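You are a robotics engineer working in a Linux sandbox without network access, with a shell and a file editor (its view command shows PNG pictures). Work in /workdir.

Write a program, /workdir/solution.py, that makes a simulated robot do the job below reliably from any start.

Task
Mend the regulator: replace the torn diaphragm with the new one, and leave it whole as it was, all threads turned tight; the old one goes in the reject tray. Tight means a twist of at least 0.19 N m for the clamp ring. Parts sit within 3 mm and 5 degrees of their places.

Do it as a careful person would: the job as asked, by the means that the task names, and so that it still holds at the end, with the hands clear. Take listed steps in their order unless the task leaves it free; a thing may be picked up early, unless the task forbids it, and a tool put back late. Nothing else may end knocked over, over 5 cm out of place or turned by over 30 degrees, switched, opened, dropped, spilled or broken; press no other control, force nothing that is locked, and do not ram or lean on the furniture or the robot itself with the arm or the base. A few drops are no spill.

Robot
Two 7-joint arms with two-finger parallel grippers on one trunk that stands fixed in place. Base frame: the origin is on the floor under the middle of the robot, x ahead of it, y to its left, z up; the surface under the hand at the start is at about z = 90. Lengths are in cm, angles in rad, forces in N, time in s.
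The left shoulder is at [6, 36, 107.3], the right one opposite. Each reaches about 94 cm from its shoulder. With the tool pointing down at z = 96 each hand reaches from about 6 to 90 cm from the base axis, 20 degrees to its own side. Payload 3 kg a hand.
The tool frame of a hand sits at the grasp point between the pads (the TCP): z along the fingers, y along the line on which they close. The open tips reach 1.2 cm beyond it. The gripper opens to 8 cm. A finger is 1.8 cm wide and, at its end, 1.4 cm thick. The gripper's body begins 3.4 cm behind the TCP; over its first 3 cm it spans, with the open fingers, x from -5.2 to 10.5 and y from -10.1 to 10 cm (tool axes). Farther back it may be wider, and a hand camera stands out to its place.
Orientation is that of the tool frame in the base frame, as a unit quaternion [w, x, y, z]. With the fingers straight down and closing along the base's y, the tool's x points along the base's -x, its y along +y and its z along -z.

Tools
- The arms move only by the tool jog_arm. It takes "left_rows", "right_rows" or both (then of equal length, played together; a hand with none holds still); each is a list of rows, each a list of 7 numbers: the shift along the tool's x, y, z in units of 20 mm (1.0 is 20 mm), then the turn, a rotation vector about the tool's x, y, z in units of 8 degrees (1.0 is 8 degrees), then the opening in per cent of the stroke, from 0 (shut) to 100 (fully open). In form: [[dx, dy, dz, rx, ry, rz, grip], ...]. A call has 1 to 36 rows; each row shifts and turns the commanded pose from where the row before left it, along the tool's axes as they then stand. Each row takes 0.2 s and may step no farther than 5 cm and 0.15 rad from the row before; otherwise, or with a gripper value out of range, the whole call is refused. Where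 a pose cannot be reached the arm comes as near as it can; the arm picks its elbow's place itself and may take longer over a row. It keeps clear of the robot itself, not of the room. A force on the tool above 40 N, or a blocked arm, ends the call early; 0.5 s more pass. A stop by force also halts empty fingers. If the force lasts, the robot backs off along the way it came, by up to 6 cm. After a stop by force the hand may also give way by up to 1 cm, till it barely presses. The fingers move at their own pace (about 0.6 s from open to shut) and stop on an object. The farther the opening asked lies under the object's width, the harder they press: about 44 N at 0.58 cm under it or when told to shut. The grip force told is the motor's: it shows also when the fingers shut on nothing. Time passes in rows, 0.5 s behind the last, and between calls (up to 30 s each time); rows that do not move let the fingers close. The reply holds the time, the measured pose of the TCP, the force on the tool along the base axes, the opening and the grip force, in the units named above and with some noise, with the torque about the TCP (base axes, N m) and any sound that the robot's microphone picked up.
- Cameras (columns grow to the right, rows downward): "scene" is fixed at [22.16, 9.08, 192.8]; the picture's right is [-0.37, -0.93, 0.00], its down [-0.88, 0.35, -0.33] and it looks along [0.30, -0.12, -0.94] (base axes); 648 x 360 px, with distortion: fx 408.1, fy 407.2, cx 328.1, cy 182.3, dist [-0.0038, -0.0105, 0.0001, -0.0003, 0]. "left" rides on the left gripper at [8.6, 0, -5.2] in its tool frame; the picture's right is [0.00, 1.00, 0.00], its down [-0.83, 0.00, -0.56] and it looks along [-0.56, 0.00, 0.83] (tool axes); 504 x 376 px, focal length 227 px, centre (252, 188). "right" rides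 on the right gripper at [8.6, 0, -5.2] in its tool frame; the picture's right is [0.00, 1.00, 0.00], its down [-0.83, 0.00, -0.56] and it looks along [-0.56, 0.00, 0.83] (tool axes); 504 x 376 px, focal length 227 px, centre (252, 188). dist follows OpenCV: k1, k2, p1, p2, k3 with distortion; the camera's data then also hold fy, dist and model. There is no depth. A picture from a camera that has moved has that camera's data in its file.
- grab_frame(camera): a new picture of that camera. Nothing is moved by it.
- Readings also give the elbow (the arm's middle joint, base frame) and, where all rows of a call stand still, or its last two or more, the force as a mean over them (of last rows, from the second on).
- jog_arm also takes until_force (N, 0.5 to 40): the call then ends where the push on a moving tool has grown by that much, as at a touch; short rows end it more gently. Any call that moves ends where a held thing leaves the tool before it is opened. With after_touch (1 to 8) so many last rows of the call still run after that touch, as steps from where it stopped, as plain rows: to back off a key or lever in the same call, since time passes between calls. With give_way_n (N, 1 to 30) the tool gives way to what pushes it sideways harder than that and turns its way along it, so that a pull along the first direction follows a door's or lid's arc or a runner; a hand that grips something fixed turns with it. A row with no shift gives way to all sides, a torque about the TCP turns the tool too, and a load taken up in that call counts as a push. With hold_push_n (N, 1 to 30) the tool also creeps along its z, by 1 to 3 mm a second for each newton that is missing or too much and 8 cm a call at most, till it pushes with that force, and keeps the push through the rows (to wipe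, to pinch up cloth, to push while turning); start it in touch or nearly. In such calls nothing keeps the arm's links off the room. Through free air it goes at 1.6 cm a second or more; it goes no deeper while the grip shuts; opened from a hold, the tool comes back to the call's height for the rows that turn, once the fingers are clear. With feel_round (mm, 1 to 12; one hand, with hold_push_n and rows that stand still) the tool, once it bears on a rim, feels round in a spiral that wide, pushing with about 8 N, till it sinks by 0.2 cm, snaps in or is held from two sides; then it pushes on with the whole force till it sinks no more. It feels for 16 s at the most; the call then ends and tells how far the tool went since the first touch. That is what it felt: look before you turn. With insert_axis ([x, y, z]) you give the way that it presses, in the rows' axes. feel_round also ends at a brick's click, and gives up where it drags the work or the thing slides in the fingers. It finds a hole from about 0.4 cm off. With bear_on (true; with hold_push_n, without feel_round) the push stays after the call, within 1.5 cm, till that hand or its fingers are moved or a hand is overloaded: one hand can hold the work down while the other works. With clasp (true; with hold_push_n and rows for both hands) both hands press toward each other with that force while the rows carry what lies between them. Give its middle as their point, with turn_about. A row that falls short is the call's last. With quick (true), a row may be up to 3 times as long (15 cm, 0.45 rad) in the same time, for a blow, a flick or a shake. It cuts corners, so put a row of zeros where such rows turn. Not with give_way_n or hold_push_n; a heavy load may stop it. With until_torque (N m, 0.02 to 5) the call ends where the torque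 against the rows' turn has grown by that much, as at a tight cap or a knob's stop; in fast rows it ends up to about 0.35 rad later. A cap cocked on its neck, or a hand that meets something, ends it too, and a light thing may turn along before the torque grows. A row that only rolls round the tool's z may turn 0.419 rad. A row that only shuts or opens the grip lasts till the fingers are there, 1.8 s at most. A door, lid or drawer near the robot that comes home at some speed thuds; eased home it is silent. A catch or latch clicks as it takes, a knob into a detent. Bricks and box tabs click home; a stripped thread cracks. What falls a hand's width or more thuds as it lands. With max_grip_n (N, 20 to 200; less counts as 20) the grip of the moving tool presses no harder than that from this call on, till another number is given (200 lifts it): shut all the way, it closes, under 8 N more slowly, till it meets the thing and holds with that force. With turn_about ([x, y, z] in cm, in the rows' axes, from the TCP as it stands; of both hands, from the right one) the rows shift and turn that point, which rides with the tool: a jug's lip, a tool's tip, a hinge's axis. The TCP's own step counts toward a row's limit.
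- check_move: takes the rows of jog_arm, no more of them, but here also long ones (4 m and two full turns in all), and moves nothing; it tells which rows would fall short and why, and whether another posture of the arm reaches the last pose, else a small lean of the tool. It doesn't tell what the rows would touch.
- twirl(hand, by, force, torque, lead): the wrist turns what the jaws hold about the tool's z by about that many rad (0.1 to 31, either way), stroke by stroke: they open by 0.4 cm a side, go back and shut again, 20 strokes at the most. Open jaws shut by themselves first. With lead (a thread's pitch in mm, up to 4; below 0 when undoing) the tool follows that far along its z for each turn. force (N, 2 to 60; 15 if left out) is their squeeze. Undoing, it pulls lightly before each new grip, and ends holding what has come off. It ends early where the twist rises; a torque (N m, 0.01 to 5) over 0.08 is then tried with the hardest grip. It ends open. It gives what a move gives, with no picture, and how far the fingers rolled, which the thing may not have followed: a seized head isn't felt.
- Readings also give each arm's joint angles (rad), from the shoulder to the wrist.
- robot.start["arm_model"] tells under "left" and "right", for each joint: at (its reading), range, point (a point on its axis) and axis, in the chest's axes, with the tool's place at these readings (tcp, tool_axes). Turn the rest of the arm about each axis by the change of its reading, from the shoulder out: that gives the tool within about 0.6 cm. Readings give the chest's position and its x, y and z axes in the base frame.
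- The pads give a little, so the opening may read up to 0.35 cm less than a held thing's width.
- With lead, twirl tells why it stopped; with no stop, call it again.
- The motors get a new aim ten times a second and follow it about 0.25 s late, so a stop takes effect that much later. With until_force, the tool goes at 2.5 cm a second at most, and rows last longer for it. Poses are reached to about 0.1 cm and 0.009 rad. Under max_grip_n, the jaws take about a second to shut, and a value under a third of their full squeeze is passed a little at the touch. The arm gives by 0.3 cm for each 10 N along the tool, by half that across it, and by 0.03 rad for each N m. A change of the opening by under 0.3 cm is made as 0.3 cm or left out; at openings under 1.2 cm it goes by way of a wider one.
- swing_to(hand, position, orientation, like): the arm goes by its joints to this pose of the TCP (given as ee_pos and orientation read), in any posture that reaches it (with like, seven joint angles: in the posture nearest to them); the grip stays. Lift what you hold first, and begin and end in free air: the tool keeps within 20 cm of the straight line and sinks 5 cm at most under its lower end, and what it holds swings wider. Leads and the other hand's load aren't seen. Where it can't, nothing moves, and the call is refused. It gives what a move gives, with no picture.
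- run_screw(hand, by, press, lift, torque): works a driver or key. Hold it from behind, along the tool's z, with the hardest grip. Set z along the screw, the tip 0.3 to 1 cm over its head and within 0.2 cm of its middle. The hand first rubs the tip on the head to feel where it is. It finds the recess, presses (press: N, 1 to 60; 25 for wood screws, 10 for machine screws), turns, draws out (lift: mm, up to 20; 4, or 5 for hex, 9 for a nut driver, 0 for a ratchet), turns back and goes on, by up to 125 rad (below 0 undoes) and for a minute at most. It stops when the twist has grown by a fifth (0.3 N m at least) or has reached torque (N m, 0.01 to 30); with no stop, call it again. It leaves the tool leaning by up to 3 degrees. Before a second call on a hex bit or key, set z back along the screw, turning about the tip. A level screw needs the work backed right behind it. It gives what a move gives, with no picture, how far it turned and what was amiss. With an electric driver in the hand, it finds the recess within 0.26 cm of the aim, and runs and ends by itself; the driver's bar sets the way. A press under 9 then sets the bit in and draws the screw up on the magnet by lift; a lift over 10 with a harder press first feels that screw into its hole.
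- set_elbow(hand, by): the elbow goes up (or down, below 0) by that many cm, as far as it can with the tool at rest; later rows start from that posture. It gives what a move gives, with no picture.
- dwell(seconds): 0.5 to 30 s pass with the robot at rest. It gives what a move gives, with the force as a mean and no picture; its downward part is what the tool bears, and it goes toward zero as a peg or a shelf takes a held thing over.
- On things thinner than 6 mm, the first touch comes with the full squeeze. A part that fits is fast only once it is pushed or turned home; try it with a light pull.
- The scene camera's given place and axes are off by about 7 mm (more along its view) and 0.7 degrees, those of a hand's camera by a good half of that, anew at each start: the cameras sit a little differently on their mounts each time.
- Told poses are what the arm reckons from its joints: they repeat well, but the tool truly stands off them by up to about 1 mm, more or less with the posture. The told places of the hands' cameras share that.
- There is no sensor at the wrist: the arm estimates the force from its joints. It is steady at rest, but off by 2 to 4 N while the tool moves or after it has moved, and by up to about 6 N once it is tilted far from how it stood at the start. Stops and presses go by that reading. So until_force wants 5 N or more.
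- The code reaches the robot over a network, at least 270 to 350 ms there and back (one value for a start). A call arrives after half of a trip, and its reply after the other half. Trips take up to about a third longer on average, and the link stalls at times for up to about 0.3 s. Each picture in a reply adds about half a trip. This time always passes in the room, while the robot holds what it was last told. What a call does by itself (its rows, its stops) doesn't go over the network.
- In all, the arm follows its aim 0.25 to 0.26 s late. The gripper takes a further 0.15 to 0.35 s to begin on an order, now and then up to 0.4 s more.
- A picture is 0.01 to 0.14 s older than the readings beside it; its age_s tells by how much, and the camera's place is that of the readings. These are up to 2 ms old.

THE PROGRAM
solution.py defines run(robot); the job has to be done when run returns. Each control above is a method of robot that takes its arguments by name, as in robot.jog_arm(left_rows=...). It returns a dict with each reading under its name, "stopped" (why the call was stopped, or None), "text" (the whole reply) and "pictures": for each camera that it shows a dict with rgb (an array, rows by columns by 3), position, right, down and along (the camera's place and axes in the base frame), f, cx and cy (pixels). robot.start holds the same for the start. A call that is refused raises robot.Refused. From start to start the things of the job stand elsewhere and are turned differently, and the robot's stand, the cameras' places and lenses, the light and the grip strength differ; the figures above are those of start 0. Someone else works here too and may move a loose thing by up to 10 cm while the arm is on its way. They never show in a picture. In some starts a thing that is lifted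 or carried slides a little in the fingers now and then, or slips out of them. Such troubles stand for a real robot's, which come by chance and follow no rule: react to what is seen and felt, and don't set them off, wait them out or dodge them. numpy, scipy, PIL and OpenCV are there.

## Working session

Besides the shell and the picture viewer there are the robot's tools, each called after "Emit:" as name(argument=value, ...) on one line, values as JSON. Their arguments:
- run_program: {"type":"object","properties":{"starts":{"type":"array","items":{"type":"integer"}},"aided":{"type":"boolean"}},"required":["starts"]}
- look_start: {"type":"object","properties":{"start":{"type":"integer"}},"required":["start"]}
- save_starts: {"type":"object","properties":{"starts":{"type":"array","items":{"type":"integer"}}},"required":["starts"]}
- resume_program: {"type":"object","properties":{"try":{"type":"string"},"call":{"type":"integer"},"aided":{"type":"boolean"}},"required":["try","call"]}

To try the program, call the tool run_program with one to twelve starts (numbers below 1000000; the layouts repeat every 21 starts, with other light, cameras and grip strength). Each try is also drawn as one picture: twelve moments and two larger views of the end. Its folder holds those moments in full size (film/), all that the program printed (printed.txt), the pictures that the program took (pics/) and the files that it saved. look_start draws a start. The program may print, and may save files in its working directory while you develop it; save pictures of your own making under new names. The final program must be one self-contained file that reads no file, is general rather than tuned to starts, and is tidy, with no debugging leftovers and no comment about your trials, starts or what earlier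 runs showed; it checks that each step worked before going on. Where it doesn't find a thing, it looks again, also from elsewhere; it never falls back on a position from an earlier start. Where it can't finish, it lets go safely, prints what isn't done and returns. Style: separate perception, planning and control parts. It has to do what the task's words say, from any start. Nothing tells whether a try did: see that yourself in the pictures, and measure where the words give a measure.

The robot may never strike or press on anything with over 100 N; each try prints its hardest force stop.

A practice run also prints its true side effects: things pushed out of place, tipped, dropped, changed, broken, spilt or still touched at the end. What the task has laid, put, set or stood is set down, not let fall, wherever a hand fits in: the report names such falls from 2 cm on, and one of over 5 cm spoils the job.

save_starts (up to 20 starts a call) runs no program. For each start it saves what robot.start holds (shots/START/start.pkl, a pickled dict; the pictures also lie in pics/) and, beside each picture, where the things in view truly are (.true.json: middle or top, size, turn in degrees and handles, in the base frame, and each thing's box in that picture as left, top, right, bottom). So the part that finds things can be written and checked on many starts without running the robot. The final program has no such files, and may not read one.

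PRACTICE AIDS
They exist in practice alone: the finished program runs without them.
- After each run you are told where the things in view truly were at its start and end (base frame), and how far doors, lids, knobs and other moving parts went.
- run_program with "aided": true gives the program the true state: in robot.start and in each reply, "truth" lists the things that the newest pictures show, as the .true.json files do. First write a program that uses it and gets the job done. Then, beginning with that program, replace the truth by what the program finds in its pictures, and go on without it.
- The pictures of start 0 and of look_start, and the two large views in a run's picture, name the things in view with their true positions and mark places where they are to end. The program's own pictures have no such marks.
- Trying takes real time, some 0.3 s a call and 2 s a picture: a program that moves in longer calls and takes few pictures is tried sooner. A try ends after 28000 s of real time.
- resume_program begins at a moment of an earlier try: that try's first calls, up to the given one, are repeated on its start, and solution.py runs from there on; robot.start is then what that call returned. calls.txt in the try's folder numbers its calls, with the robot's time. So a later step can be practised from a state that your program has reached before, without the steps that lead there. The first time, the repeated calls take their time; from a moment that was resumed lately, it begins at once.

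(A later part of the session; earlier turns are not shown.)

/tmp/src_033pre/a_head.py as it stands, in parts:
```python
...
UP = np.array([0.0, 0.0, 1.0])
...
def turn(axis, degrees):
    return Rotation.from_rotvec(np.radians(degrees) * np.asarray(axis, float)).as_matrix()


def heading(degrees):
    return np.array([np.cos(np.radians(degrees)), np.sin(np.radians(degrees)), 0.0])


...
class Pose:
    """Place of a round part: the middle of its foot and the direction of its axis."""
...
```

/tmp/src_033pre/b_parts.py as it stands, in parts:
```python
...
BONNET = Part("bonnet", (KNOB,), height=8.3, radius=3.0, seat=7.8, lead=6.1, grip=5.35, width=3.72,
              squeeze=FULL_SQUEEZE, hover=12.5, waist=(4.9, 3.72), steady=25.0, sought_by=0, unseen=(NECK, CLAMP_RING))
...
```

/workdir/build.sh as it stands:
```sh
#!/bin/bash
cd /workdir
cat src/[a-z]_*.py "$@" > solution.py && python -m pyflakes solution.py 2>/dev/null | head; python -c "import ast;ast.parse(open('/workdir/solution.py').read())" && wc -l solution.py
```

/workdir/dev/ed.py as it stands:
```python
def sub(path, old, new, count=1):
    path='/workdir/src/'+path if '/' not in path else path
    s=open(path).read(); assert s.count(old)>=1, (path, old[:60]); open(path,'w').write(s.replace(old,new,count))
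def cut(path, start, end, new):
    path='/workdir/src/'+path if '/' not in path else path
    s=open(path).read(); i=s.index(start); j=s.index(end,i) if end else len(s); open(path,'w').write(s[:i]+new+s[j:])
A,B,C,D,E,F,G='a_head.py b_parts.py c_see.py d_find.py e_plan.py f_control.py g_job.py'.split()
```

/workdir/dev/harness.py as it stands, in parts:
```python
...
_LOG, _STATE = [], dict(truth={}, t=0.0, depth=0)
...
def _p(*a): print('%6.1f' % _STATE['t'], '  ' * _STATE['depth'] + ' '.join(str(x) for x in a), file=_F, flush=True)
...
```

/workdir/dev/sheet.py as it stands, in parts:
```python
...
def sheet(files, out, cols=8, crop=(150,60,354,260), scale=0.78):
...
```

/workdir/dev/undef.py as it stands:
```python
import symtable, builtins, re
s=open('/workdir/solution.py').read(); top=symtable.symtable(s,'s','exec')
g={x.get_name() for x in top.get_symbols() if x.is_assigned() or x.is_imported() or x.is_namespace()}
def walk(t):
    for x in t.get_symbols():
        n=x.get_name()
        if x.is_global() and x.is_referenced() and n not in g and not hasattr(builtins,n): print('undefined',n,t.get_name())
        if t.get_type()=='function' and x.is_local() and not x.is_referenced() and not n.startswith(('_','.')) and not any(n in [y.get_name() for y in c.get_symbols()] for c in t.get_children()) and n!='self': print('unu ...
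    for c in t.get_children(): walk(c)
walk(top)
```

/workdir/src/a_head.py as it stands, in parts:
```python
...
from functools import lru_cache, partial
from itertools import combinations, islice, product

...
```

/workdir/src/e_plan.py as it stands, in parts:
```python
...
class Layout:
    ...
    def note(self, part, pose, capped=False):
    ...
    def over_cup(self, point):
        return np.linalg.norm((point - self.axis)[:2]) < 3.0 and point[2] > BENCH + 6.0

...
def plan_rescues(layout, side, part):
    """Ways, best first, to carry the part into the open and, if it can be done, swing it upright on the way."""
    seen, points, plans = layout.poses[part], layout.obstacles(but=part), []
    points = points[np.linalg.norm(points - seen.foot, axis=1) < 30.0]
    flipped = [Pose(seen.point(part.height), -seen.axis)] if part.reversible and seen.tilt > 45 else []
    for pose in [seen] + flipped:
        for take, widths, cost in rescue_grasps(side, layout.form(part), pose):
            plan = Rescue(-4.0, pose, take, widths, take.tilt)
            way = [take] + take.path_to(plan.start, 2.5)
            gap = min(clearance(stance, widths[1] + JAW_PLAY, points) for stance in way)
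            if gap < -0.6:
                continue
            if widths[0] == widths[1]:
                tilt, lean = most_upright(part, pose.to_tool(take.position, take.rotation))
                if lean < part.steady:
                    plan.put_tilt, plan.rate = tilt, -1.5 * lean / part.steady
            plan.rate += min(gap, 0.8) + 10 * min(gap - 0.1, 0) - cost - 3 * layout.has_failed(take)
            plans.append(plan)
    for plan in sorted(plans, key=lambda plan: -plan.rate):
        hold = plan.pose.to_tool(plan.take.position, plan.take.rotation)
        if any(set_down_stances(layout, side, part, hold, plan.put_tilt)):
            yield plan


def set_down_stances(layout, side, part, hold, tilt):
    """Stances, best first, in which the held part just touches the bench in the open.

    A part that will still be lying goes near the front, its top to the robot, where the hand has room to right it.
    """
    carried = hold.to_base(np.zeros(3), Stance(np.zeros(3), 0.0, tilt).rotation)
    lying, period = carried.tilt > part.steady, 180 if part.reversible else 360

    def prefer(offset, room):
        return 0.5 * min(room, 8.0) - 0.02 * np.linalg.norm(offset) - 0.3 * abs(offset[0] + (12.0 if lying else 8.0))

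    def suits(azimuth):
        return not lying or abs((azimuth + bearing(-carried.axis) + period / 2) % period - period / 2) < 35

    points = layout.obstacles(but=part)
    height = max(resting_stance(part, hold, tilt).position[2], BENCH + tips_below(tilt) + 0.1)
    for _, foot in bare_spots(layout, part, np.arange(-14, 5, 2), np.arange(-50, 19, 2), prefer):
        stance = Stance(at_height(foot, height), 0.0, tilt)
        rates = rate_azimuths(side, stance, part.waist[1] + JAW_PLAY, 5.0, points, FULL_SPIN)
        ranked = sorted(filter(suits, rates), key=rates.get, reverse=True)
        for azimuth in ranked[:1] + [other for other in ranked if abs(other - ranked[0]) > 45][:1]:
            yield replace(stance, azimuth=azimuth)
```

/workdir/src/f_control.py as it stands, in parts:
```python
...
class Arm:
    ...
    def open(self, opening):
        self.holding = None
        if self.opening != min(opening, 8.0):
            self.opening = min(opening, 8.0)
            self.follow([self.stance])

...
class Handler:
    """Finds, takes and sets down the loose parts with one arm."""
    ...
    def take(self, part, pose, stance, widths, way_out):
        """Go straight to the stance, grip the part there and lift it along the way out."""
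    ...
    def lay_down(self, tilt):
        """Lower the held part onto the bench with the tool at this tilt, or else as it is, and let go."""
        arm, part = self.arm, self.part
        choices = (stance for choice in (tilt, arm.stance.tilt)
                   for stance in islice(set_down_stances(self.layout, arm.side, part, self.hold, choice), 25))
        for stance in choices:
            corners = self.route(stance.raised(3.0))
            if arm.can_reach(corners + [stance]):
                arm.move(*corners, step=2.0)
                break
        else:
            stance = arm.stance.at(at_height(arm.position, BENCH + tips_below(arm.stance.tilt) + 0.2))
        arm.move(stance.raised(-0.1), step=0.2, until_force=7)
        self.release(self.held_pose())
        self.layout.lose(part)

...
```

```bash
cd /workdir/dev; cat > e39.py <<'E'
from ed import *
sub(E, '''def set_down_stances(layout, side, part, hold, tilt):
    """Stances, best first, in which the held part just touches the bench in the open.

    A part that will still be lying goes near the front, its top to the robot, where the hand has room to right it.
''', '''def set_down_stances(layout, side, part, hold, tilt, held_azimuth):
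    """Stances, best first, in which the held part just touches the bench in the open.

    A part that will still be lying goes near the front, its top to the robot, where the hand has room to right it.
    A standing bonnet stays turned as it is, so that it goes back on as it came off.
''')
sub(E, '''        ranked = sorted(filter(suits, rates), key=rates.get, reverse=True)
''', '''        if part is BONNET and not lying and rates.get(10 * round(held_azimuth / 10), 0.0) > 0.5:
            yield replace(stance, azimuth=held_azimuth)
        ranked = sorted(filter(suits, rates), key=rates.get, reverse=True)
''')
sub(E, '''set_down_stances(layout, side, part, hold, plan.put_tilt))''', '''set_down_stances(layout, side, part, hold, plan.put_tilt, plan.take.azimuth))''')
sub(F, '''        choices = (stance for choice in (tilt, arm.stance.tilt)
                   for stance in islice(set_down_stances(self.layout, arm.side, part, self.hold, choice), 25))
        for stance in choices:
''', '''        stances = partial(set_down_stances, self.layout, arm.side, part, self.hold, held_azimuth=arm.stance.azimuth)
        for stance in chain(islice(stances(tilt), 25), islice(stances(arm.stance.tilt), 25)):
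''')
sub(A, 'from itertools import combinations, islice, product', 'from itertools import chain, combinations, islice, product')
E
python e39.py; cd ..; cat > dev/x39.py <<'E'


_obs, _seen = Handler.observe, []
def _fake(self, part, azimuth, tilt):
    r = _obs(self, part, azimuth, tilt)
    if part is BONNET and r and self.layout.over_cup(self.layout.poses[part].foot):
        _seen.append(1)
        if len(_seen) == 2:
            b = 47.0 * (int(_STATE['t']) % 8)
            self.layout.note(BONNET, Pose(self.layout.poses[part].foot, turn(heading(b), 7.1) @ UP)); _p('INJECT lean', b)
            return False
    return r
Handler.observe = _fake
E
./build.sh dev/harness.py dev/x39.py; python dev/undef.py | grep -v unused; awk 'length>120' src/*
```

```text
1822 solution.py
```

Emit:
run_program(starts=[105,107,101,100,95,103], aided=true)

```text
start 105: the program ran to its end; ended at 1240 s after 614 calls; force stops 0; side effects: none; picture: runs/045_start105/film.png
truly, at the start (base frame, cm): new diaphragm middle [50.9, -16.9, 90.9], turned 58.0 degrees; regulator bonnet middle [60.0, -3.0, 102.0], turned -90.0 degrees; clamp ring middle [60.0, -3.0, 98.4], turned -90.0 degrees; reject tray top [53.0, 22.0, 90.4], turned -90.0 degrees; leaflet middle [81.6, -27.4, 103.3], turned -97.0 degrees; reject tray middle [53.0, 22.0, 91.5], turned -90.0 degrees; height gauge slider middle [95.1, 30.0, 112.7], slid to 0.0 (shut 0.0, open 12.9); cylinder piston middle [71.0, 34.0, 91.5], turned -90.0 degrees
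truly, at the end (base frame, cm): regulator bonnet middle [60.0, -3.0, 102.0], turned -90.0 degrees; clamp ring middle [60.0, -3.0, 98.4], turned 11.0 degrees; torn diaphragm middle [52.9, 21.9, 91.3], turned -118.0 degrees; reject tray top [53.0, 22.0, 90.4], turned -90.0 degrees; reject tray middle [53.0, 22.0, 91.5], turned -90.0 degrees; brass test block middle [70.0, 45.0, 91.8], turned -110.0 degrees; cylinder piston middle [71.0, 34.0, 91.5], turned -90.0 degrees
truly, parts that move: height gauge slider slides from 0 (shut) to 129 (open) mm: 0 at the start, 0 to 0 on the way, 0 at the end; first cupboard right door turns from 0 (shut) to 100 (open) degrees: 0 at the start, 0 to 0 on the way, 0 at the end; first cupboard left door turns from 0 (shut) to 100 (open) degrees: 0 at the start, 0 to 0 on the way, 0 at the end
Trying again: the thin spring has shifted in the jaws.
Trying again: the part slipped out of the jaws.
The regulator is mended.

start 107: the program ran to its end; ended at 1216 s after 599 calls; force stops 0; side effects: none; picture: runs/045_start107/film.png
truly, at the start (base frame, cm): new diaphragm middle [64.4, -12.2, 90.9], turned 167.0 degrees; regulator bonnet middle [60.0, 2.0, 102.0], turned -90.0 degrees; clamp ring middle [60.0, 2.0, 98.4], turned -90.0 degrees; reject tray top [53.0, 27.0, 90.4], turned -90.0 degrees; reject tray middle [53.0, 27.0, 91.5], turned -90.0 degrees; leaflet middle [80.7, -23.3, 103.3], turned -91.0 degrees; cylinder piston middle [71.0, 39.0, 91.5], turned -90.0 degrees; nitrogen bottle valve wheel middle [100.0, -13.0, 130.4], turned to 0.0 degrees (shut 0.0, open 180.0); brass test block middle [70.0, 50.0, 91.8], turned -110.0 degrees
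truly, at the end (base frame, cm): regulator bonnet middle [60.0, 2.0, 102.0], turned -87.0 degrees; clamp ring middle [60.0, 2.0, 98.4], turned 9.0 degrees; torn diaphragm middle [52.8, 26.9, 91.3], turned -85.0 degrees; reject tray top [53.0, 27.0, 90.4], turned -90.0 degrees; reject tray middle [53.0, 27.0, 91.5], turned -90.0 degrees; cylinder piston middle [71.0, 39.0, 91.5], turned -90.0 degrees; brass test block middle [70.0, 50.0, 91.8], turned -110.0 degrees
truly, parts that move: nitrogen bottle valve wheel turns from 0 (shut) to 180 (open) degrees: 0 at the start, 0 to 0 on the way, 0 at the end; first cupboard right door turns from 0 (shut) to 100 (open) degrees: 0 at the start, 0 to 0 on the way, 0 at the end; height gauge slider slides from 0 (shut) to 129 (open) mm: 0 at the start, 0 to 0 on the way, 0 at the end; first cupboard left door turns from 0 (shut) to 100 (open) degrees: 0 at the start, 0 to 0 on the way, 0 at the end
Trying again: the part slipped out of the jaws.
The regulator is mended.

start 101: the program ran to its end; ended at 1112 s after 561 calls; force stops 0; side effects: none; picture: runs/045_start101/film.png
truly, at the start (base frame, cm): new diaphragm middle [66.8, -21.3, 90.9], turned 13.0 degrees; regulator bonnet middle [75.0, -8.0, 102.0], turned -90.0 degrees; clamp ring middle [75.0, -8.0, 98.4], turned -90.0 degrees; reject tray top [68.0, 17.0, 90.4], turned -90.0 degrees; reject tray middle [68.0, 17.0, 91.5], turned -90.0 degrees
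truly, at the end (base frame, cm): regulator bonnet middle [75.0, -8.1, 102.0], turned -92.0 degrees; clamp ring middle [75.0, -8.0, 98.4], turned -29.0 degrees; torn diaphragm middle [68.0, 16.9, 91.3], turned -139.0 degrees; reject tray top [68.0, 17.0, 90.4], turned -90.0 degrees
truly, parts that move: nitrogen bottle valve wheel turns from 0 (shut) to 180 (open) degrees: 0 at the start, 0 to 0 on the way, 0 at the end; first cupboard left door turns from 0 (shut) to 100 (open) degrees: 0 at the start, 0 to 0 on the way, 0 at the end; height gauge slider slides from 0 (shut) to 129 (open) mm: 0 at the start, 0 to 0 on the way, 0 at the end
The regulator is mended.

start 100: the program ran to its end; ended at 1026 s after 510 calls; force stops 0; side effects: none; picture: runs/045_start100/film.png
truly, at the start (base frame, cm): new diaphragm middle [66.4, -20.7, 90.9], turned -110.0 degrees; regulator bonnet middle [70.0, 7.0, 102.0], turned -90.0 degrees; clamp ring middle [70.0, 7.0, 98.4], turned -90.0 degrees; reject tray top [63.0, 32.0, 90.4], turned -90.0 degrees; reject tray middle [63.0, 32.0, 91.5], turned -90.0 degrees; leaflet middle [88.8, -17.4, 103.3], turned -93.0 degrees
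truly, at the end (base frame, cm): regulator bonnet middle [70.1, 7.0, 102.0], turned -90.0 degrees; clamp ring middle [70.0, 7.0, 98.4], turned 18.0 degrees; torn diaphragm middle [62.9, 31.9, 91.3], turned -50.0 degrees; reject tray top [63.0, 32.0, 90.4], turned -90.0 degrees; reject tray middle [63.0, 32.0, 91.5], turned -90.0 degrees
truly, parts that move: nitrogen bottle valve wheel turns from 0 (shut) to 180 (open) degrees: 0 at the start, 0 to 0 on the way, 0 at the end; first cupboard right door turns from 0 (shut) to 100 (open) degrees: 0 at the start, 0 to 0 on the way, 0 at the end; height gauge slider slides from 0 (shut) to 129 (open) mm: 0 at the start, 0 to 0 on the way, 0 at the end; first cupboard left door turns from 0 (shut) to 100 (open) degrees: 0 at the start, 0 to 0 on the way, 0 at the end
The regulator is mended.

start 95: the program ran to its end; ended at 1043 s after 526 calls; force stops 0; side effects: none; picture: runs/045_start95/film.png
truly, at the start (base frame, cm): new diaphragm middle [49.4, -30.9, 90.9], turned -24.0 degrees; regulator bonnet middle [60.0, -13.0, 102.0], turned -90.0 degrees; clamp ring middle [60.0, -13.0, 98.4], turned -90.0 degrees; reject tray top [53.0, 12.0, 90.4], turned -90.0 degrees; reject tray middle [53.0, 12.0, 91.5], turned -90.0 degrees; leaflet middle [82.5, -24.1, 103.3], turned -106.0 degrees
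truly, at the end (base frame, cm): regulator bonnet middle [60.0, -13.0, 102.0], turned -89.0 degrees; clamp ring middle [60.0, -13.0, 98.4], turned -63.0 degrees; torn diaphragm middle [52.9, 11.9, 91.3], turned -131.0 degrees; reject tray top [53.0, 12.0, 90.4], turned -90.0 degrees; brass test block middle [70.0, 35.0, 91.8], turned -110.0 degrees; aluminium test block middle [71.0, 43.0, 92.0], turned -78.0 degrees
truly, parts that move: first cupboard right door turns from 0 (shut) to 100 (open) degrees: 0 at the start, 0 to 0 on the way, 0 at the end; first cupboard left door turns from 0 (shut) to 100 (open) degrees: 0 at the start, 0 to 0 on the way, 0 at the end; height gauge slider slides from 0 (shut) to 129 (open) mm: 0 at the start, 0 to 0 on the way, 0 at the end
The regulator is mended.

start 103: the program ran to its end; ended at 1150 s after 575 calls; force stops 0; side effects: none; picture: runs/045_start103/film.png
truly, at the start (base frame, cm): new diaphragm middle [70.5, -23.5, 90.9], turned -97.0 degrees; regulator bonnet middle [70.0, -3.0, 102.0], turned -90.0 degrees; clamp ring middle [70.0, -3.0, 98.4], turned -90.0 degrees; reject tray top [63.0, 22.0, 90.4], turned -90.0 degrees; reject tray middle [63.0, 22.0, 91.5], turned -90.0 degrees; cylinder piston middle [81.0, 34.0, 91.5], turned -90.0 degrees; brass test block middle [80.0, 45.0, 91.8], turned -110.0 degrees; height gauge slider middle [105.1, 30.0, 112.7], slid to 0.0 (shut 0.0, open 12.9)
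truly, at the end (base frame, cm): regulator bonnet middle [70.0, -3.1, 102.0], turned -96.0 degrees; clamp ring middle [70.0, -3.0, 98.4], turned -46.0 degrees; torn diaphragm middle [63.0, 22.1, 91.3], turned -150.0 degrees; reject tray top [63.0, 22.0, 90.4], turned -90.0 degrees; reject tray middle [63.0, 22.0, 91.5], turned -90.0 degrees
truly, parts that move: height gauge slider slides from 0 (shut) to 129 (open) mm: 0 at the start, 0 to 0 on the way, 0 at the end; first cupboard right door turns from 0 (shut) to 100 (open) degrees: 0 at the start, 0 to 0 on the way, 0 at the end; first cupboard left door turns from 0 (shut) to 100 (open) degrees: 0 at the start, 0 to 0 on the way, 0 at the end
Trying again: the part slipped out of the jaws.
The regulator is mended.
```

```bash
cd /workdir; grep -c INJECT runs/045_start*/trace.txt; ./build.sh; cp solution.py /tmp/solution_046.py; cp -r src /tmp/src_046; grep -n -i "pickle\|truth\|open('\|trial\|start [0-9]\|debug\|todo" solution.py; python dev/undef.py | grep -v unused
```

```text
runs/045_start100/trace.txt:1
runs/045_start101/trace.txt:1
runs/045_start103/trace.txt:1
runs/045_start105/trace.txt:1
runs/045_start107/trace.txt:1
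runs/045_start95/trace.txt:1
1740 solution.py
405:        def misses(trial):
406:            placed = {i: (view, pose.foot, frame_of(pose)) for i, (view, _, pose) in enumerate(arrange(trial))}
```

Emit:
run_program(starts=[114,115,116,117,118,119,120,121,122,124,126,128])

```text
start 114: the program ran to its end; ended at 966 s after 464 calls; force stops 0; side effects: none; picture: runs/046_start114/film.png
truly, at the start (base frame, cm): new diaphragm middle [74.9, -19.1, 90.9], turned 42.0 degrees; regulator bonnet middle [70.0, -3.0, 102.0], turned -90.0 degrees; clamp ring middle [70.0, -3.0, 98.4], turned -90.0 degrees; reject tray top [63.0, 22.0, 90.4], turned -90.0 degrees; reject tray middle [63.0, 22.0, 91.5], turned -90.0 degrees; cylinder piston middle [81.0, 34.0, 91.5], turned -90.0 degrees; brass test block middle [80.0, 45.0, 91.8], turned -110.0 degrees
truly, at the end (base frame, cm): regulator bonnet middle [70.1, -3.0, 102.0], turned -90.0 degrees; clamp ring middle [70.0, -3.0, 98.4], turned -52.0 degrees; torn diaphragm middle [62.9, 22.0, 91.3], turned -150.0 degrees; reject tray top [63.0, 22.0, 90.4], turned -90.0 degrees; reject tray middle [63.0, 22.0, 91.5], turned -90.0 degrees
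truly, parts that move: first cupboard right door turns from 0 (shut) to 100 (open) degrees: 0 at the start, 0 to 0 on the way, 0 at the end; first cupboard left door turns from 0 (shut) to 100 (open) degrees: 0 at the start, 0 to 0 on the way, 0 at the end; height gauge slider slides from 0 (shut) to 129 (open) mm: 0 at the start, 0 to 0 on the way, 0 at the end
The regulator is mended.

start 115: the program ran to its end; ended at 1143 s after 563 calls; force stops 0; side effects: none; picture: runs/046_start115/film.png
truly, at the start (base frame, cm): new diaphragm middle [56.9, -18.8, 90.9], turned -120.0 degrees; regulator bonnet middle [60.0, -3.0, 102.0], turned -90.0 degrees; clamp ring middle [60.0, -3.0, 98.4], turned -90.0 degrees; reject tray top [53.0, 22.0, 90.4], turned -90.0 degrees; leaflet middle [82.2, -23.3, 103.3], turned -92.0 degrees; reject tray middle [53.0, 22.0, 91.5], turned -90.0 degrees
truly, at the end (base frame, cm): regulator bonnet middle [60.0, -3.0, 102.0], turned -82.0 degrees; clamp ring middle [60.0, -3.0, 98.4], turned -74.0 degrees; torn diaphragm middle [52.8, 21.9, 91.3], turned -105.0 degrees; reject tray top [53.0, 22.0, 90.4], turned -90.0 degrees; reject tray middle [53.0, 22.0, 91.5], turned -90.0 degrees; brass test block middle [70.0, 45.0, 91.8], turned -110.0 degrees; cylinder piston middle [71.0, 34.0, 91.5], turned -90.0 degrees
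truly, parts that move: first cupboard right door turns from 0 (shut) to 100 (open) degrees: 0 at the start, 0 to 0 on the way, 0 at the end; height gauge slider slides from 0 (shut) to 129 (open) mm: 0 at the start, 0 to 0 on the way, 0 at the end; first cupboard left door turns from 0 (shut) to 100 (open) degrees: 0 at the start, 0 to 0 on the way, 0 at the end
Trying again: the part slipped out of the jaws.
The regulator is mended.

start 116: the program ran to its end; ended at 956 s after 477 calls; force stops 0; side effects: none; picture: runs/046_start116/film.png
truly, at the start (base frame, cm): new diaphragm middle [49.3, -30.9, 90.9], turned -24.0 degrees; regulator bonnet middle [60.0, -13.0, 102.0], turned -90.0 degrees; clamp ring middle [60.0, -13.0, 98.4], turned -90.0 degrees; reject tray top [53.0, 12.0, 90.4], turned -90.0 degrees; reject tray middle [53.0, 12.0, 91.5], turned -90.0 degrees; leaflet middle [82.5, -24.2, 103.3], turned -106.0 degrees
truly, at the end (base frame, cm): regulator bonnet middle [60.0, -13.1, 102.0], turned -86.0 degrees; clamp ring middle [60.0, -13.0, 98.4], turned -58.0 degrees; torn diaphragm middle [53.0, 12.0, 91.3], turned -107.0 degrees; reject tray top [53.0, 12.0, 90.4], turned -90.0 degrees; brass test block middle [70.0, 35.0, 91.8], turned -110.0 degrees; aluminium test block middle [71.0, 43.0, 92.0], turned -78.0 degrees
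truly, parts that move: first cupboard right door turns from 0 (shut) to 100 (open) degrees: 0 at the start, 0 to 0 on the way, 0 at the end; height gauge slider slides from 0 (shut) to 129 (open) mm: 0 at the start, 0 to 0 on the way, 0 at the end; first cupboard left door turns from 0 (shut) to 100 (open) degrees: 0 at the start, 0 to 0 on the way, 0 at the end
The regulator is mended.

start 117: the program ran to its end; ended at 924 s after 464 calls; force stops 0; side effects: none; picture: runs/046_start117/film.png
truly, at the start (base frame, cm): new diaphragm middle [59.1, -20.0, 90.9], turned 86.0 degrees; regulator bonnet middle [60.0, -3.0, 102.0], turned -90.0 degrees; clamp ring middle [60.0, -3.0, 98.4], turned -90.0 degrees; reject tray top [53.0, 22.0, 90.4], turned -90.0 degrees; reject tray middle [53.0, 22.0, 91.5], turned -90.0 degrees
truly, at the end (base frame, cm): regulator bonnet middle [60.0, -3.0, 102.0], turned -92.0 degrees; clamp ring middle [60.0, -3.0, 98.4], turned -56.0 degrees; torn diaphragm middle [52.9, 21.9, 91.3], turned -147.0 degrees; reject tray top [53.0, 22.0, 90.4], turned -90.0 degrees; reject tray middle [53.0, 22.0, 91.5], turned -90.0 degrees; brass test block middle [70.0, 45.0, 91.8], turned -110.0 degrees; cylinder piston middle [71.0, 34.0, 91.5], turned -90.0 degrees
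truly, parts that move: first cupboard right door turns from 0 (shut) to 100 (open) degrees: 0 at the start, 0 to 0 on the way, 0 at the end; first cupboard left door turns from 0 (shut) to 100 (open) degrees: 0 at the start, 0 to 0 on the way, 0 at the end; height gauge slider slides from 0 (shut) to 129 (open) mm: 0 at the start, 0 to 0 on the way, 0 at the end
The regulator is mended.

start 118: the program ran to its end; ended at 1053 s after 535 calls; force stops 0; side effects: none; picture: runs/046_start118/film.png
truly, at the start (base frame, cm): new diaphragm middle [59.0, -17.6, 90.9], turned -38.0 degrees; regulator bonnet middle [70.0, -3.0, 102.0], turned -90.0 degrees; clamp ring middle [70.0, -3.0, 98.4], turned -90.0 degrees; reject tray top [63.0, 22.0, 90.4], turned -90.0 degrees; reject tray middle [63.0, 22.0, 91.5], turned -90.0 degrees; leaflet middle [92.4, -18.6, 103.3], turned -85.0 degrees
truly, at the end (base frame, cm): regulator bonnet middle [70.0, -3.0, 102.0], turned -90.0 degrees; clamp ring middle [70.0, -3.0, 98.4], turned 19.0 degrees; torn diaphragm middle [62.9, 21.9, 91.3], turned -119.0 degrees; reject tray top [63.0, 22.0, 90.4], turned -90.0 degrees; reject tray middle [63.0, 22.0, 91.5], turned -90.0 degrees
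truly, parts that move: first cupboard right door turns from 0 (shut) to 100 (open) degrees: 0 at the start, 0 to 0 on the way, 0 at the end; height gauge slider slides from 0 (shut) to 129 (open) mm: 0 at the start, 0 to 0 on the way, 0 at the end; first cupboard left door turns from 0 (shut) to 100 (open) degrees: 0 at the start, 0 to 0 on the way, 0 at the end
Trying again: the thin spring has shifted in the jaws.
The regulator is mended.

start 119: the program ran to its end; ended at 917 s after 460 calls; force stops 0; side effects: none; picture: runs/046_start119/film.png
truly, at the start (base frame, cm): new diaphragm middle [56.3, -23.3, 90.9], turned -58.0 degrees; regulator bonnet middle [60.0, -3.0, 102.0], turned -90.0 degrees; clamp ring middle [60.0, -3.0, 98.4], turned -90.0 degrees; reject tray top [53.0, 22.0, 90.4], turned -90.0 degrees; leaflet middle [78.5, -13.6, 103.3], turned -84.0 degrees; reject tray middle [53.0, 22.0, 91.5], turned -90.0 degrees
truly, at the end (base frame, cm): regulator bonnet middle [60.0, -3.0, 102.0], turned -84.0 degrees; clamp ring middle [60.0, -3.0, 98.4], turned -25.0 degrees; torn diaphragm middle [52.9, 21.9, 91.3], turned -140.0 degrees; reject tray top [53.0, 22.0, 90.4], turned -90.0 degrees; reject tray middle [53.0, 22.0, 91.5], turned -90.0 degrees; brass test block middle [70.0, 45.0, 91.8], turned -110.0 degrees; cylinder piston middle [71.0, 34.0, 91.5], turned -90.0 degrees
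truly, parts that move: nitrogen bottle valve wheel turns from 0 (shut) to 180 (open) degrees: 0 at the start, 0 to 0 on the way, 0 at the end; first cupboard right door turns from 0 (shut) to 100 (open) degrees: 0 at the start, 0 to 0 on the way, 0 at the end; first cupboard left door turns from 0 (shut) to 100 (open) degrees: 0 at the start, 0 to 0 on the way, 0 at the end; height gauge slider slides from 0 (shut) to 129 (open) mm: 0 at the start, 0 to 0 on the way, 0 at the end
The regulator is mended.

start 120: the program ran to its end; ended at 958 s after 460 calls; force stops 0; side effects: none; picture: runs/046_start120/film.png
truly, at the start (base frame, cm): new diaphragm middle [59.4, -17.5, 90.9], turned 19.0 degrees; regulator bonnet middle [65.0, -3.0, 102.0], turned -90.0 degrees; clamp ring middle [65.0, -3.0, 98.4], turned -90.0 degrees; reject tray top [58.0, 22.0, 90.4], turned -90.0 degrees; leaflet middle [84.8, -19.9, 103.3], turned -92.0 degrees; reject tray middle [58.0, 22.0, 91.5], turned -90.0 degrees
truly, at the end (base frame, cm): regulator bonnet middle [65.1, -3.0, 102.0], turned -90.0 degrees; clamp ring middle [65.0, -3.0, 98.4], turned 25.0 degrees; torn diaphragm middle [57.9, 21.8, 91.3], turned -150.0 degrees; reject tray top [58.0, 22.0, 90.4], turned -90.0 degrees; reject tray middle [58.0, 22.0, 91.5], turned -90.0 degrees
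truly, parts that move: first cupboard right door turns from 0 (shut) to 100 (open) degrees: 0 at the start, 0 to 0 on the way, 0 at the end; first cupboard left door turns from 0 (shut) to 100 (open) degrees: 0 at the start, 0 to 0 on the way, 0 at the end; height gauge slider slides from 0 (shut) to 129 (open) mm: 0 at the start, 0 to 0 on the way, 0 at the end
The regulator is mended.

start 121: the program ran to its end; ended at 965 s after 468 calls; force stops 0; side effects: none; picture: runs/046_start121/film.png
truly, at the start (base frame, cm): new diaphragm middle [66.4, -20.6, 90.9], turned -110.0 degrees; regulator bonnet middle [70.0, 7.0, 102.0], turned -90.0 degrees; clamp ring middle [70.0, 7.0, 98.4], turned -90.0 degrees; reject tray top [63.0, 32.0, 90.4], turned -90.0 degrees
truly, at the end (base frame, cm): regulator bonnet middle [70.0, 7.0, 102.0], turned -88.0 degrees; clamp ring middle [70.0, 7.0, 98.4], turned -99.0 degrees; torn diaphragm middle [62.9, 32.1, 91.3], turned -38.0 degrees; reject tray top [63.0, 32.0, 90.4], turned -90.0 degrees; reject tray middle [63.0, 32.0, 91.5], turned -90.0 degrees
truly, parts that move: first cupboard right door turns from 0 (shut) to 100 (open) degrees: 0 at the start, 0 to 0 on the way, 0 at the end; height gauge slider slides from 0 (shut) to 129 (open) mm: 0 at the start, 0 to 0 on the way, 0 at the end; first cupboard left door turns from 0 (shut) to 100 (open) degrees: 0 at the start, 0 to 0 on the way, 0 at the end
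The regulator is mended.

start 122: the program ran to its end; ended at 994 s after 511 calls; force stops 0; side effects: none; picture: runs/046_start122/film.png
truly, at the start (base frame, cm): new diaphragm middle [66.8, -21.3, 90.9], turned 13.0 degrees; regulator bonnet middle [75.0, -8.0, 102.0], turned -90.0 degrees; clamp ring middle [75.0, -8.0, 98.4], turned -90.0 degrees; reject tray top [68.0, 17.0, 90.4], turned -90.0 degrees; reject tray middle [68.0, 17.0, 91.5], turned -90.0 degrees; leaflet middle [93.2, -27.9, 103.3], turned -87.0 degrees
truly, at the end (base frame, cm): regulator bonnet middle [75.1, -8.0, 102.0], turned -90.0 degrees; clamp ring middle [75.0, -8.0, 98.4], turned -18.0 degrees; torn diaphragm middle [67.9, 16.9, 91.3], turned -140.0 degrees; reject tray top [68.0, 17.0, 90.4], turned -90.0 degrees
truly, parts that move: first cupboard right door turns from 0 (shut) to 100 (open) degrees: 0 at the start, 0 to 0 on the way, 0 at the end; first cupboard left door turns from 0 (shut) to 100 (open) degrees: 0 at the start, 0 to 0 on the way, 0 at the end; height gauge slider slides from 0 (shut) to 129 (open) mm: 0 at the start, 0 to 0 on the way, 0 at the end
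The regulator is mended.

start 124: the program ran to its end; ended at 918 s after 459 calls; force stops 0; side effects: none; picture: runs/046_start124/film.png
truly, at the start (base frame, cm): new diaphragm middle [70.5, -23.5, 90.9], turned -97.0 degrees; regulator bonnet middle [70.0, -3.0, 102.0], turned -90.0 degrees; clamp ring middle [70.0, -3.0, 98.4], turned -90.0 degrees; reject tray top [63.0, 22.0, 90.4], turned -90.0 degrees; reject tray middle [63.0, 22.0, 91.5], turned -90.0 degrees
truly, at the end (base frame, cm): regulator bonnet middle [70.1, -3.0, 102.0], turned -87.0 degrees; clamp ring middle [70.0, -3.0, 98.4], turned -48.0 degrees; torn diaphragm middle [63.0, 21.8, 91.3], turned -150.0 degrees; reject tray top [63.0, 22.0, 90.4], turned -90.0 degrees; reject tray middle [63.0, 22.0, 91.5], turned -90.0 degrees
truly, parts that move: first cupboard right door turns from 0 (shut) to 100 (open) degrees: 0 at the start, 0 to 0 on the way, 0 at the end; first cupboard left door turns from 0 (shut) to 100 (open) degrees: 0 at the start, 0 to 0 on the way, 0 at the end; height gauge slider slides from 0 (shut) to 129 (open) mm: 0 at the start, 0 to 0 on the way, 0 at the end
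The regulator is mended.

start 126: the program ran to its end; ended at 915 s after 459 calls; force stops 0; side effects: none; picture: runs/046_start126/film.png
truly, at the start (base frame, cm): new diaphragm middle [50.9, -16.9, 90.9], turned 58.0 degrees; regulator bonnet middle [60.0, -3.0, 102.0], turned -90.0 degrees; clamp ring middle [60.0, -3.0, 98.4], turned -90.0 degrees; reject tray top [53.0, 22.0, 90.4], turned -90.0 degrees; reject tray middle [53.0, 22.0, 91.5], turned -90.0 degrees; cylinder piston middle [71.0, 34.0, 91.5], turned -90.0 degrees
truly, at the end (base frame, cm): regulator bonnet middle [60.1, -3.0, 102.0], turned -90.0 degrees; clamp ring middle [60.0, -3.0, 98.4], turned 17.0 degrees; torn diaphragm middle [52.9, 22.0, 91.3], turned -157.0 degrees; reject tray top [53.0, 22.0, 90.4], turned -90.0 degrees; reject tray middle [53.0, 22.0, 91.5], turned -90.0 degrees; brass test block middle [70.0, 45.0, 91.8], turned -110.0 degrees; cylinder piston middle [71.0, 34.0, 91.5], turned -90.0 degrees
truly, parts that move: first cupboard right door turns from 0 (shut) to 100 (open) degrees: 0 at the start, 0 to 0 on the way, 0 at the end; first cupboard left door turns from 0 (shut) to 100 (open) degrees: 0 at the start, 0 to 0 on the way, 0 at the end; height gauge slider slides from 0 (shut) to 129 (open) mm: 0 at the start, 0 to 0 on the way, 0 at the end
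The regulator is mended.

start 128: the program ran to its end; ended at 946 s after 461 calls; force stops 0; side effects: none; picture: runs/046_start128/film.png
truly, at the start (base frame, cm): new diaphragm middle [64.4, -12.2, 90.9], turned 167.0 degrees; regulator bonnet middle [60.0, 2.0, 102.0], turned -90.0 degrees; clamp ring middle [60.0, 2.0, 98.4], turned -90.0 degrees; reject tray top [53.0, 27.0, 90.4], turned -90.0 degrees; reject tray middle [53.0, 27.0, 91.5], turned -90.0 degrees; cylinder piston middle [71.0, 39.0, 91.5], turned -90.0 degrees
truly, at the end (base frame, cm): regulator bonnet middle [60.0, 2.1, 102.0], turned -88.0 degrees; clamp ring middle [60.0, 2.0, 98.4], turned 10.0 degrees; torn diaphragm middle [52.9, 26.9, 91.3], turned -97.0 degrees; reject tray top [53.0, 27.0, 90.4], turned -90.0 degrees; reject tray middle [53.0, 27.0, 91.5], turned -90.0 degrees; cylinder piston middle [71.0, 39.0, 91.5], turned -90.0 degrees; brass test block middle [70.0, 50.0, 91.8], turned -110.0 degrees
truly, parts that move: first cupboard right door turns from 0 (shut) to 100 (open) degrees: 0 at the start, 0 to 0 on the way, 0 at the end; height gauge slider slides from 0 (shut) to 129 (open) mm: 0 at the start, 0 to 0 on the way, 0 at the end; first cupboard left door turns from 0 (shut) to 100 (open) degrees: 0 at the start, 0 to 0 on the way, 0 at the end
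The regulator is mended.
```

```bash
cd /workdir; cmp solution.py /tmp/solution_046.py && echo same; wc -l solution.py; ls runs | grep 046; cat dev/sheet.py; grep -n "open(\|np.load\|imread\|imwrite\|truth\|pickle" solution.py
```

```text
same
1740 solution.py
046_start114
046_start115
046_start116
046_start117
046_start118
046_start119
046_start120
046_start121
046_start122
046_start124
046_start126
046_start128
import sys, glob, os, numpy as np, cv2
def sheet(files, out, cols=8, crop=(150,60,354,260), scale=0.78):
    tiles=[]
    for f,label in files:
        im=cv2.imread(f)
        if crop: im=im[crop[1]:crop[3],crop[0]:crop[2]]
        im=cv2.resize(im,None,fx=scale,fy=scale,interpolation=cv2.INTER_AREA)
        cv2.putText(im,label,(2,12),0,0.42,(0,0,0),3); cv2.putText(im,label,(2,12),0,0.42,(0,255,255),1)
        tiles.append(im)
    while len(tiles)%cols: tiles.append(np.zeros_like(tiles[0]))
    cv2.imwrite(out,np.vstack([np.hstack(tiles[i:i+cols]) for i in range(0,len(tiles),cols)]))
if __name__=='__main__':
    run,lo,hi=sys.argv[1],int(sys.argv[2]),int(sys.argv[3])
    fs=[f for f in sorted(glob.glob(f'/workdir/runs/{run}/pics/*.png')) if lo<=int(os.path.basename(f).split('_')[0])<=hi]
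    sheet([(f,os.path.basename(f)[:-4]) for f in fs],'/tmp/sheet.png',cols=int(sys.argv[4]) if len(sys.argv)>4 else 9,crop=(130,70,374,300),scale=0.62)
1178:    def open(self, opening):
1271:        self.arm.open(8.0)
1291:        arm.open(widths[1] + JAW_PLAY)
1325:        arm.open(arm.width + JAW_PLAY)
1379:            arm.open(arm.width + JAW_PLAY)
1405:        self.arm.open(part.width + 3.0)
1452:        arm.open(7.6)
1465:        arm.open(7.6)
1474:        self.arm.open(7.4)
1517:        self.arm.open(7.4)
```

```bash
cd /workdir; for d in runs/046_start*; do echo "== $d"; cat $d/printed.txt | tail -20; ls $d/pics | wc -l; done
```

```text
== runs/046_start114
The regulator is mended.
116
== runs/046_start115
Trying again: the part slipped out of the jaws.
The regulator is mended.
164
== runs/046_start116
The regulator is mended.
116
== runs/046_start117
The regulator is mended.
116
== runs/046_start118
Trying again: the thin spring has shifted in the jaws.
The regulator is mended.
152
== runs/046_start119
The regulator is mended.
116
== runs/046_start120
The regulator is mended.
116
== runs/046_start121
The regulator is mended.
118
== runs/046_start122
The regulator is mended.
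116
== runs/046_start124
The regulator is mended.
116
== runs/046_start126
The regulator is mended.
116
== runs/046_start128
The regulator is mended.
116
```

```bash
cd /workdir/dev; ls ../runs/046_start114/pics/*_right.png | xargs -n1 basename | tr '\n' ' '; python - <<'E'
from sheet import *
fs=[]
for s in (114,115,116,117,118,119,120,121,122,124,126,128):
    r=sorted(glob.glob(f'/workdir/runs/046_start{s}/pics/*_right.png'))
    for i in (-10,-7,-4,-1):
        fs.append((r[i],f'{s} '+os.path.basename(r[i])[:3]))
sheet(fs,'/tmp/sheet_a.png',cols=8,crop=(170,100,334,280),scale=1.0)
E
python sheet.py 046_start115 0 2000 12; cp /tmp/sheet.png /tmp/sheet_115.png;  python sheet.py 046_start118 0 2000 12; cp /tmp/sheet.png /tmp/sheet_118.png
```

```text
000_right.png 004_right.png 007_right.png 010_right.png 012_right.png 015_right.png 017_right.png 020_right.png 022_right.png 025_right.png 183_right.png 186_right.png 189_right.png 192_right.png 196_right.png 199_right.png 202_right.png 205_right.png 209_right.png 212_right.png 215_right.png 218_right.png 225_right.png 233_right.png 236_right.png 243_right.png 250_right.png 253_right.png 260_right.png 268_right.png 271_right.png 277_right.png 285_right.png 288_right.png 295_right.png 302_right.png 305_right.png 312_right.png 319_right.png 322_right.png 329_right.png 336_right.png 339_right.png 346_right.png 353_right.png 
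```

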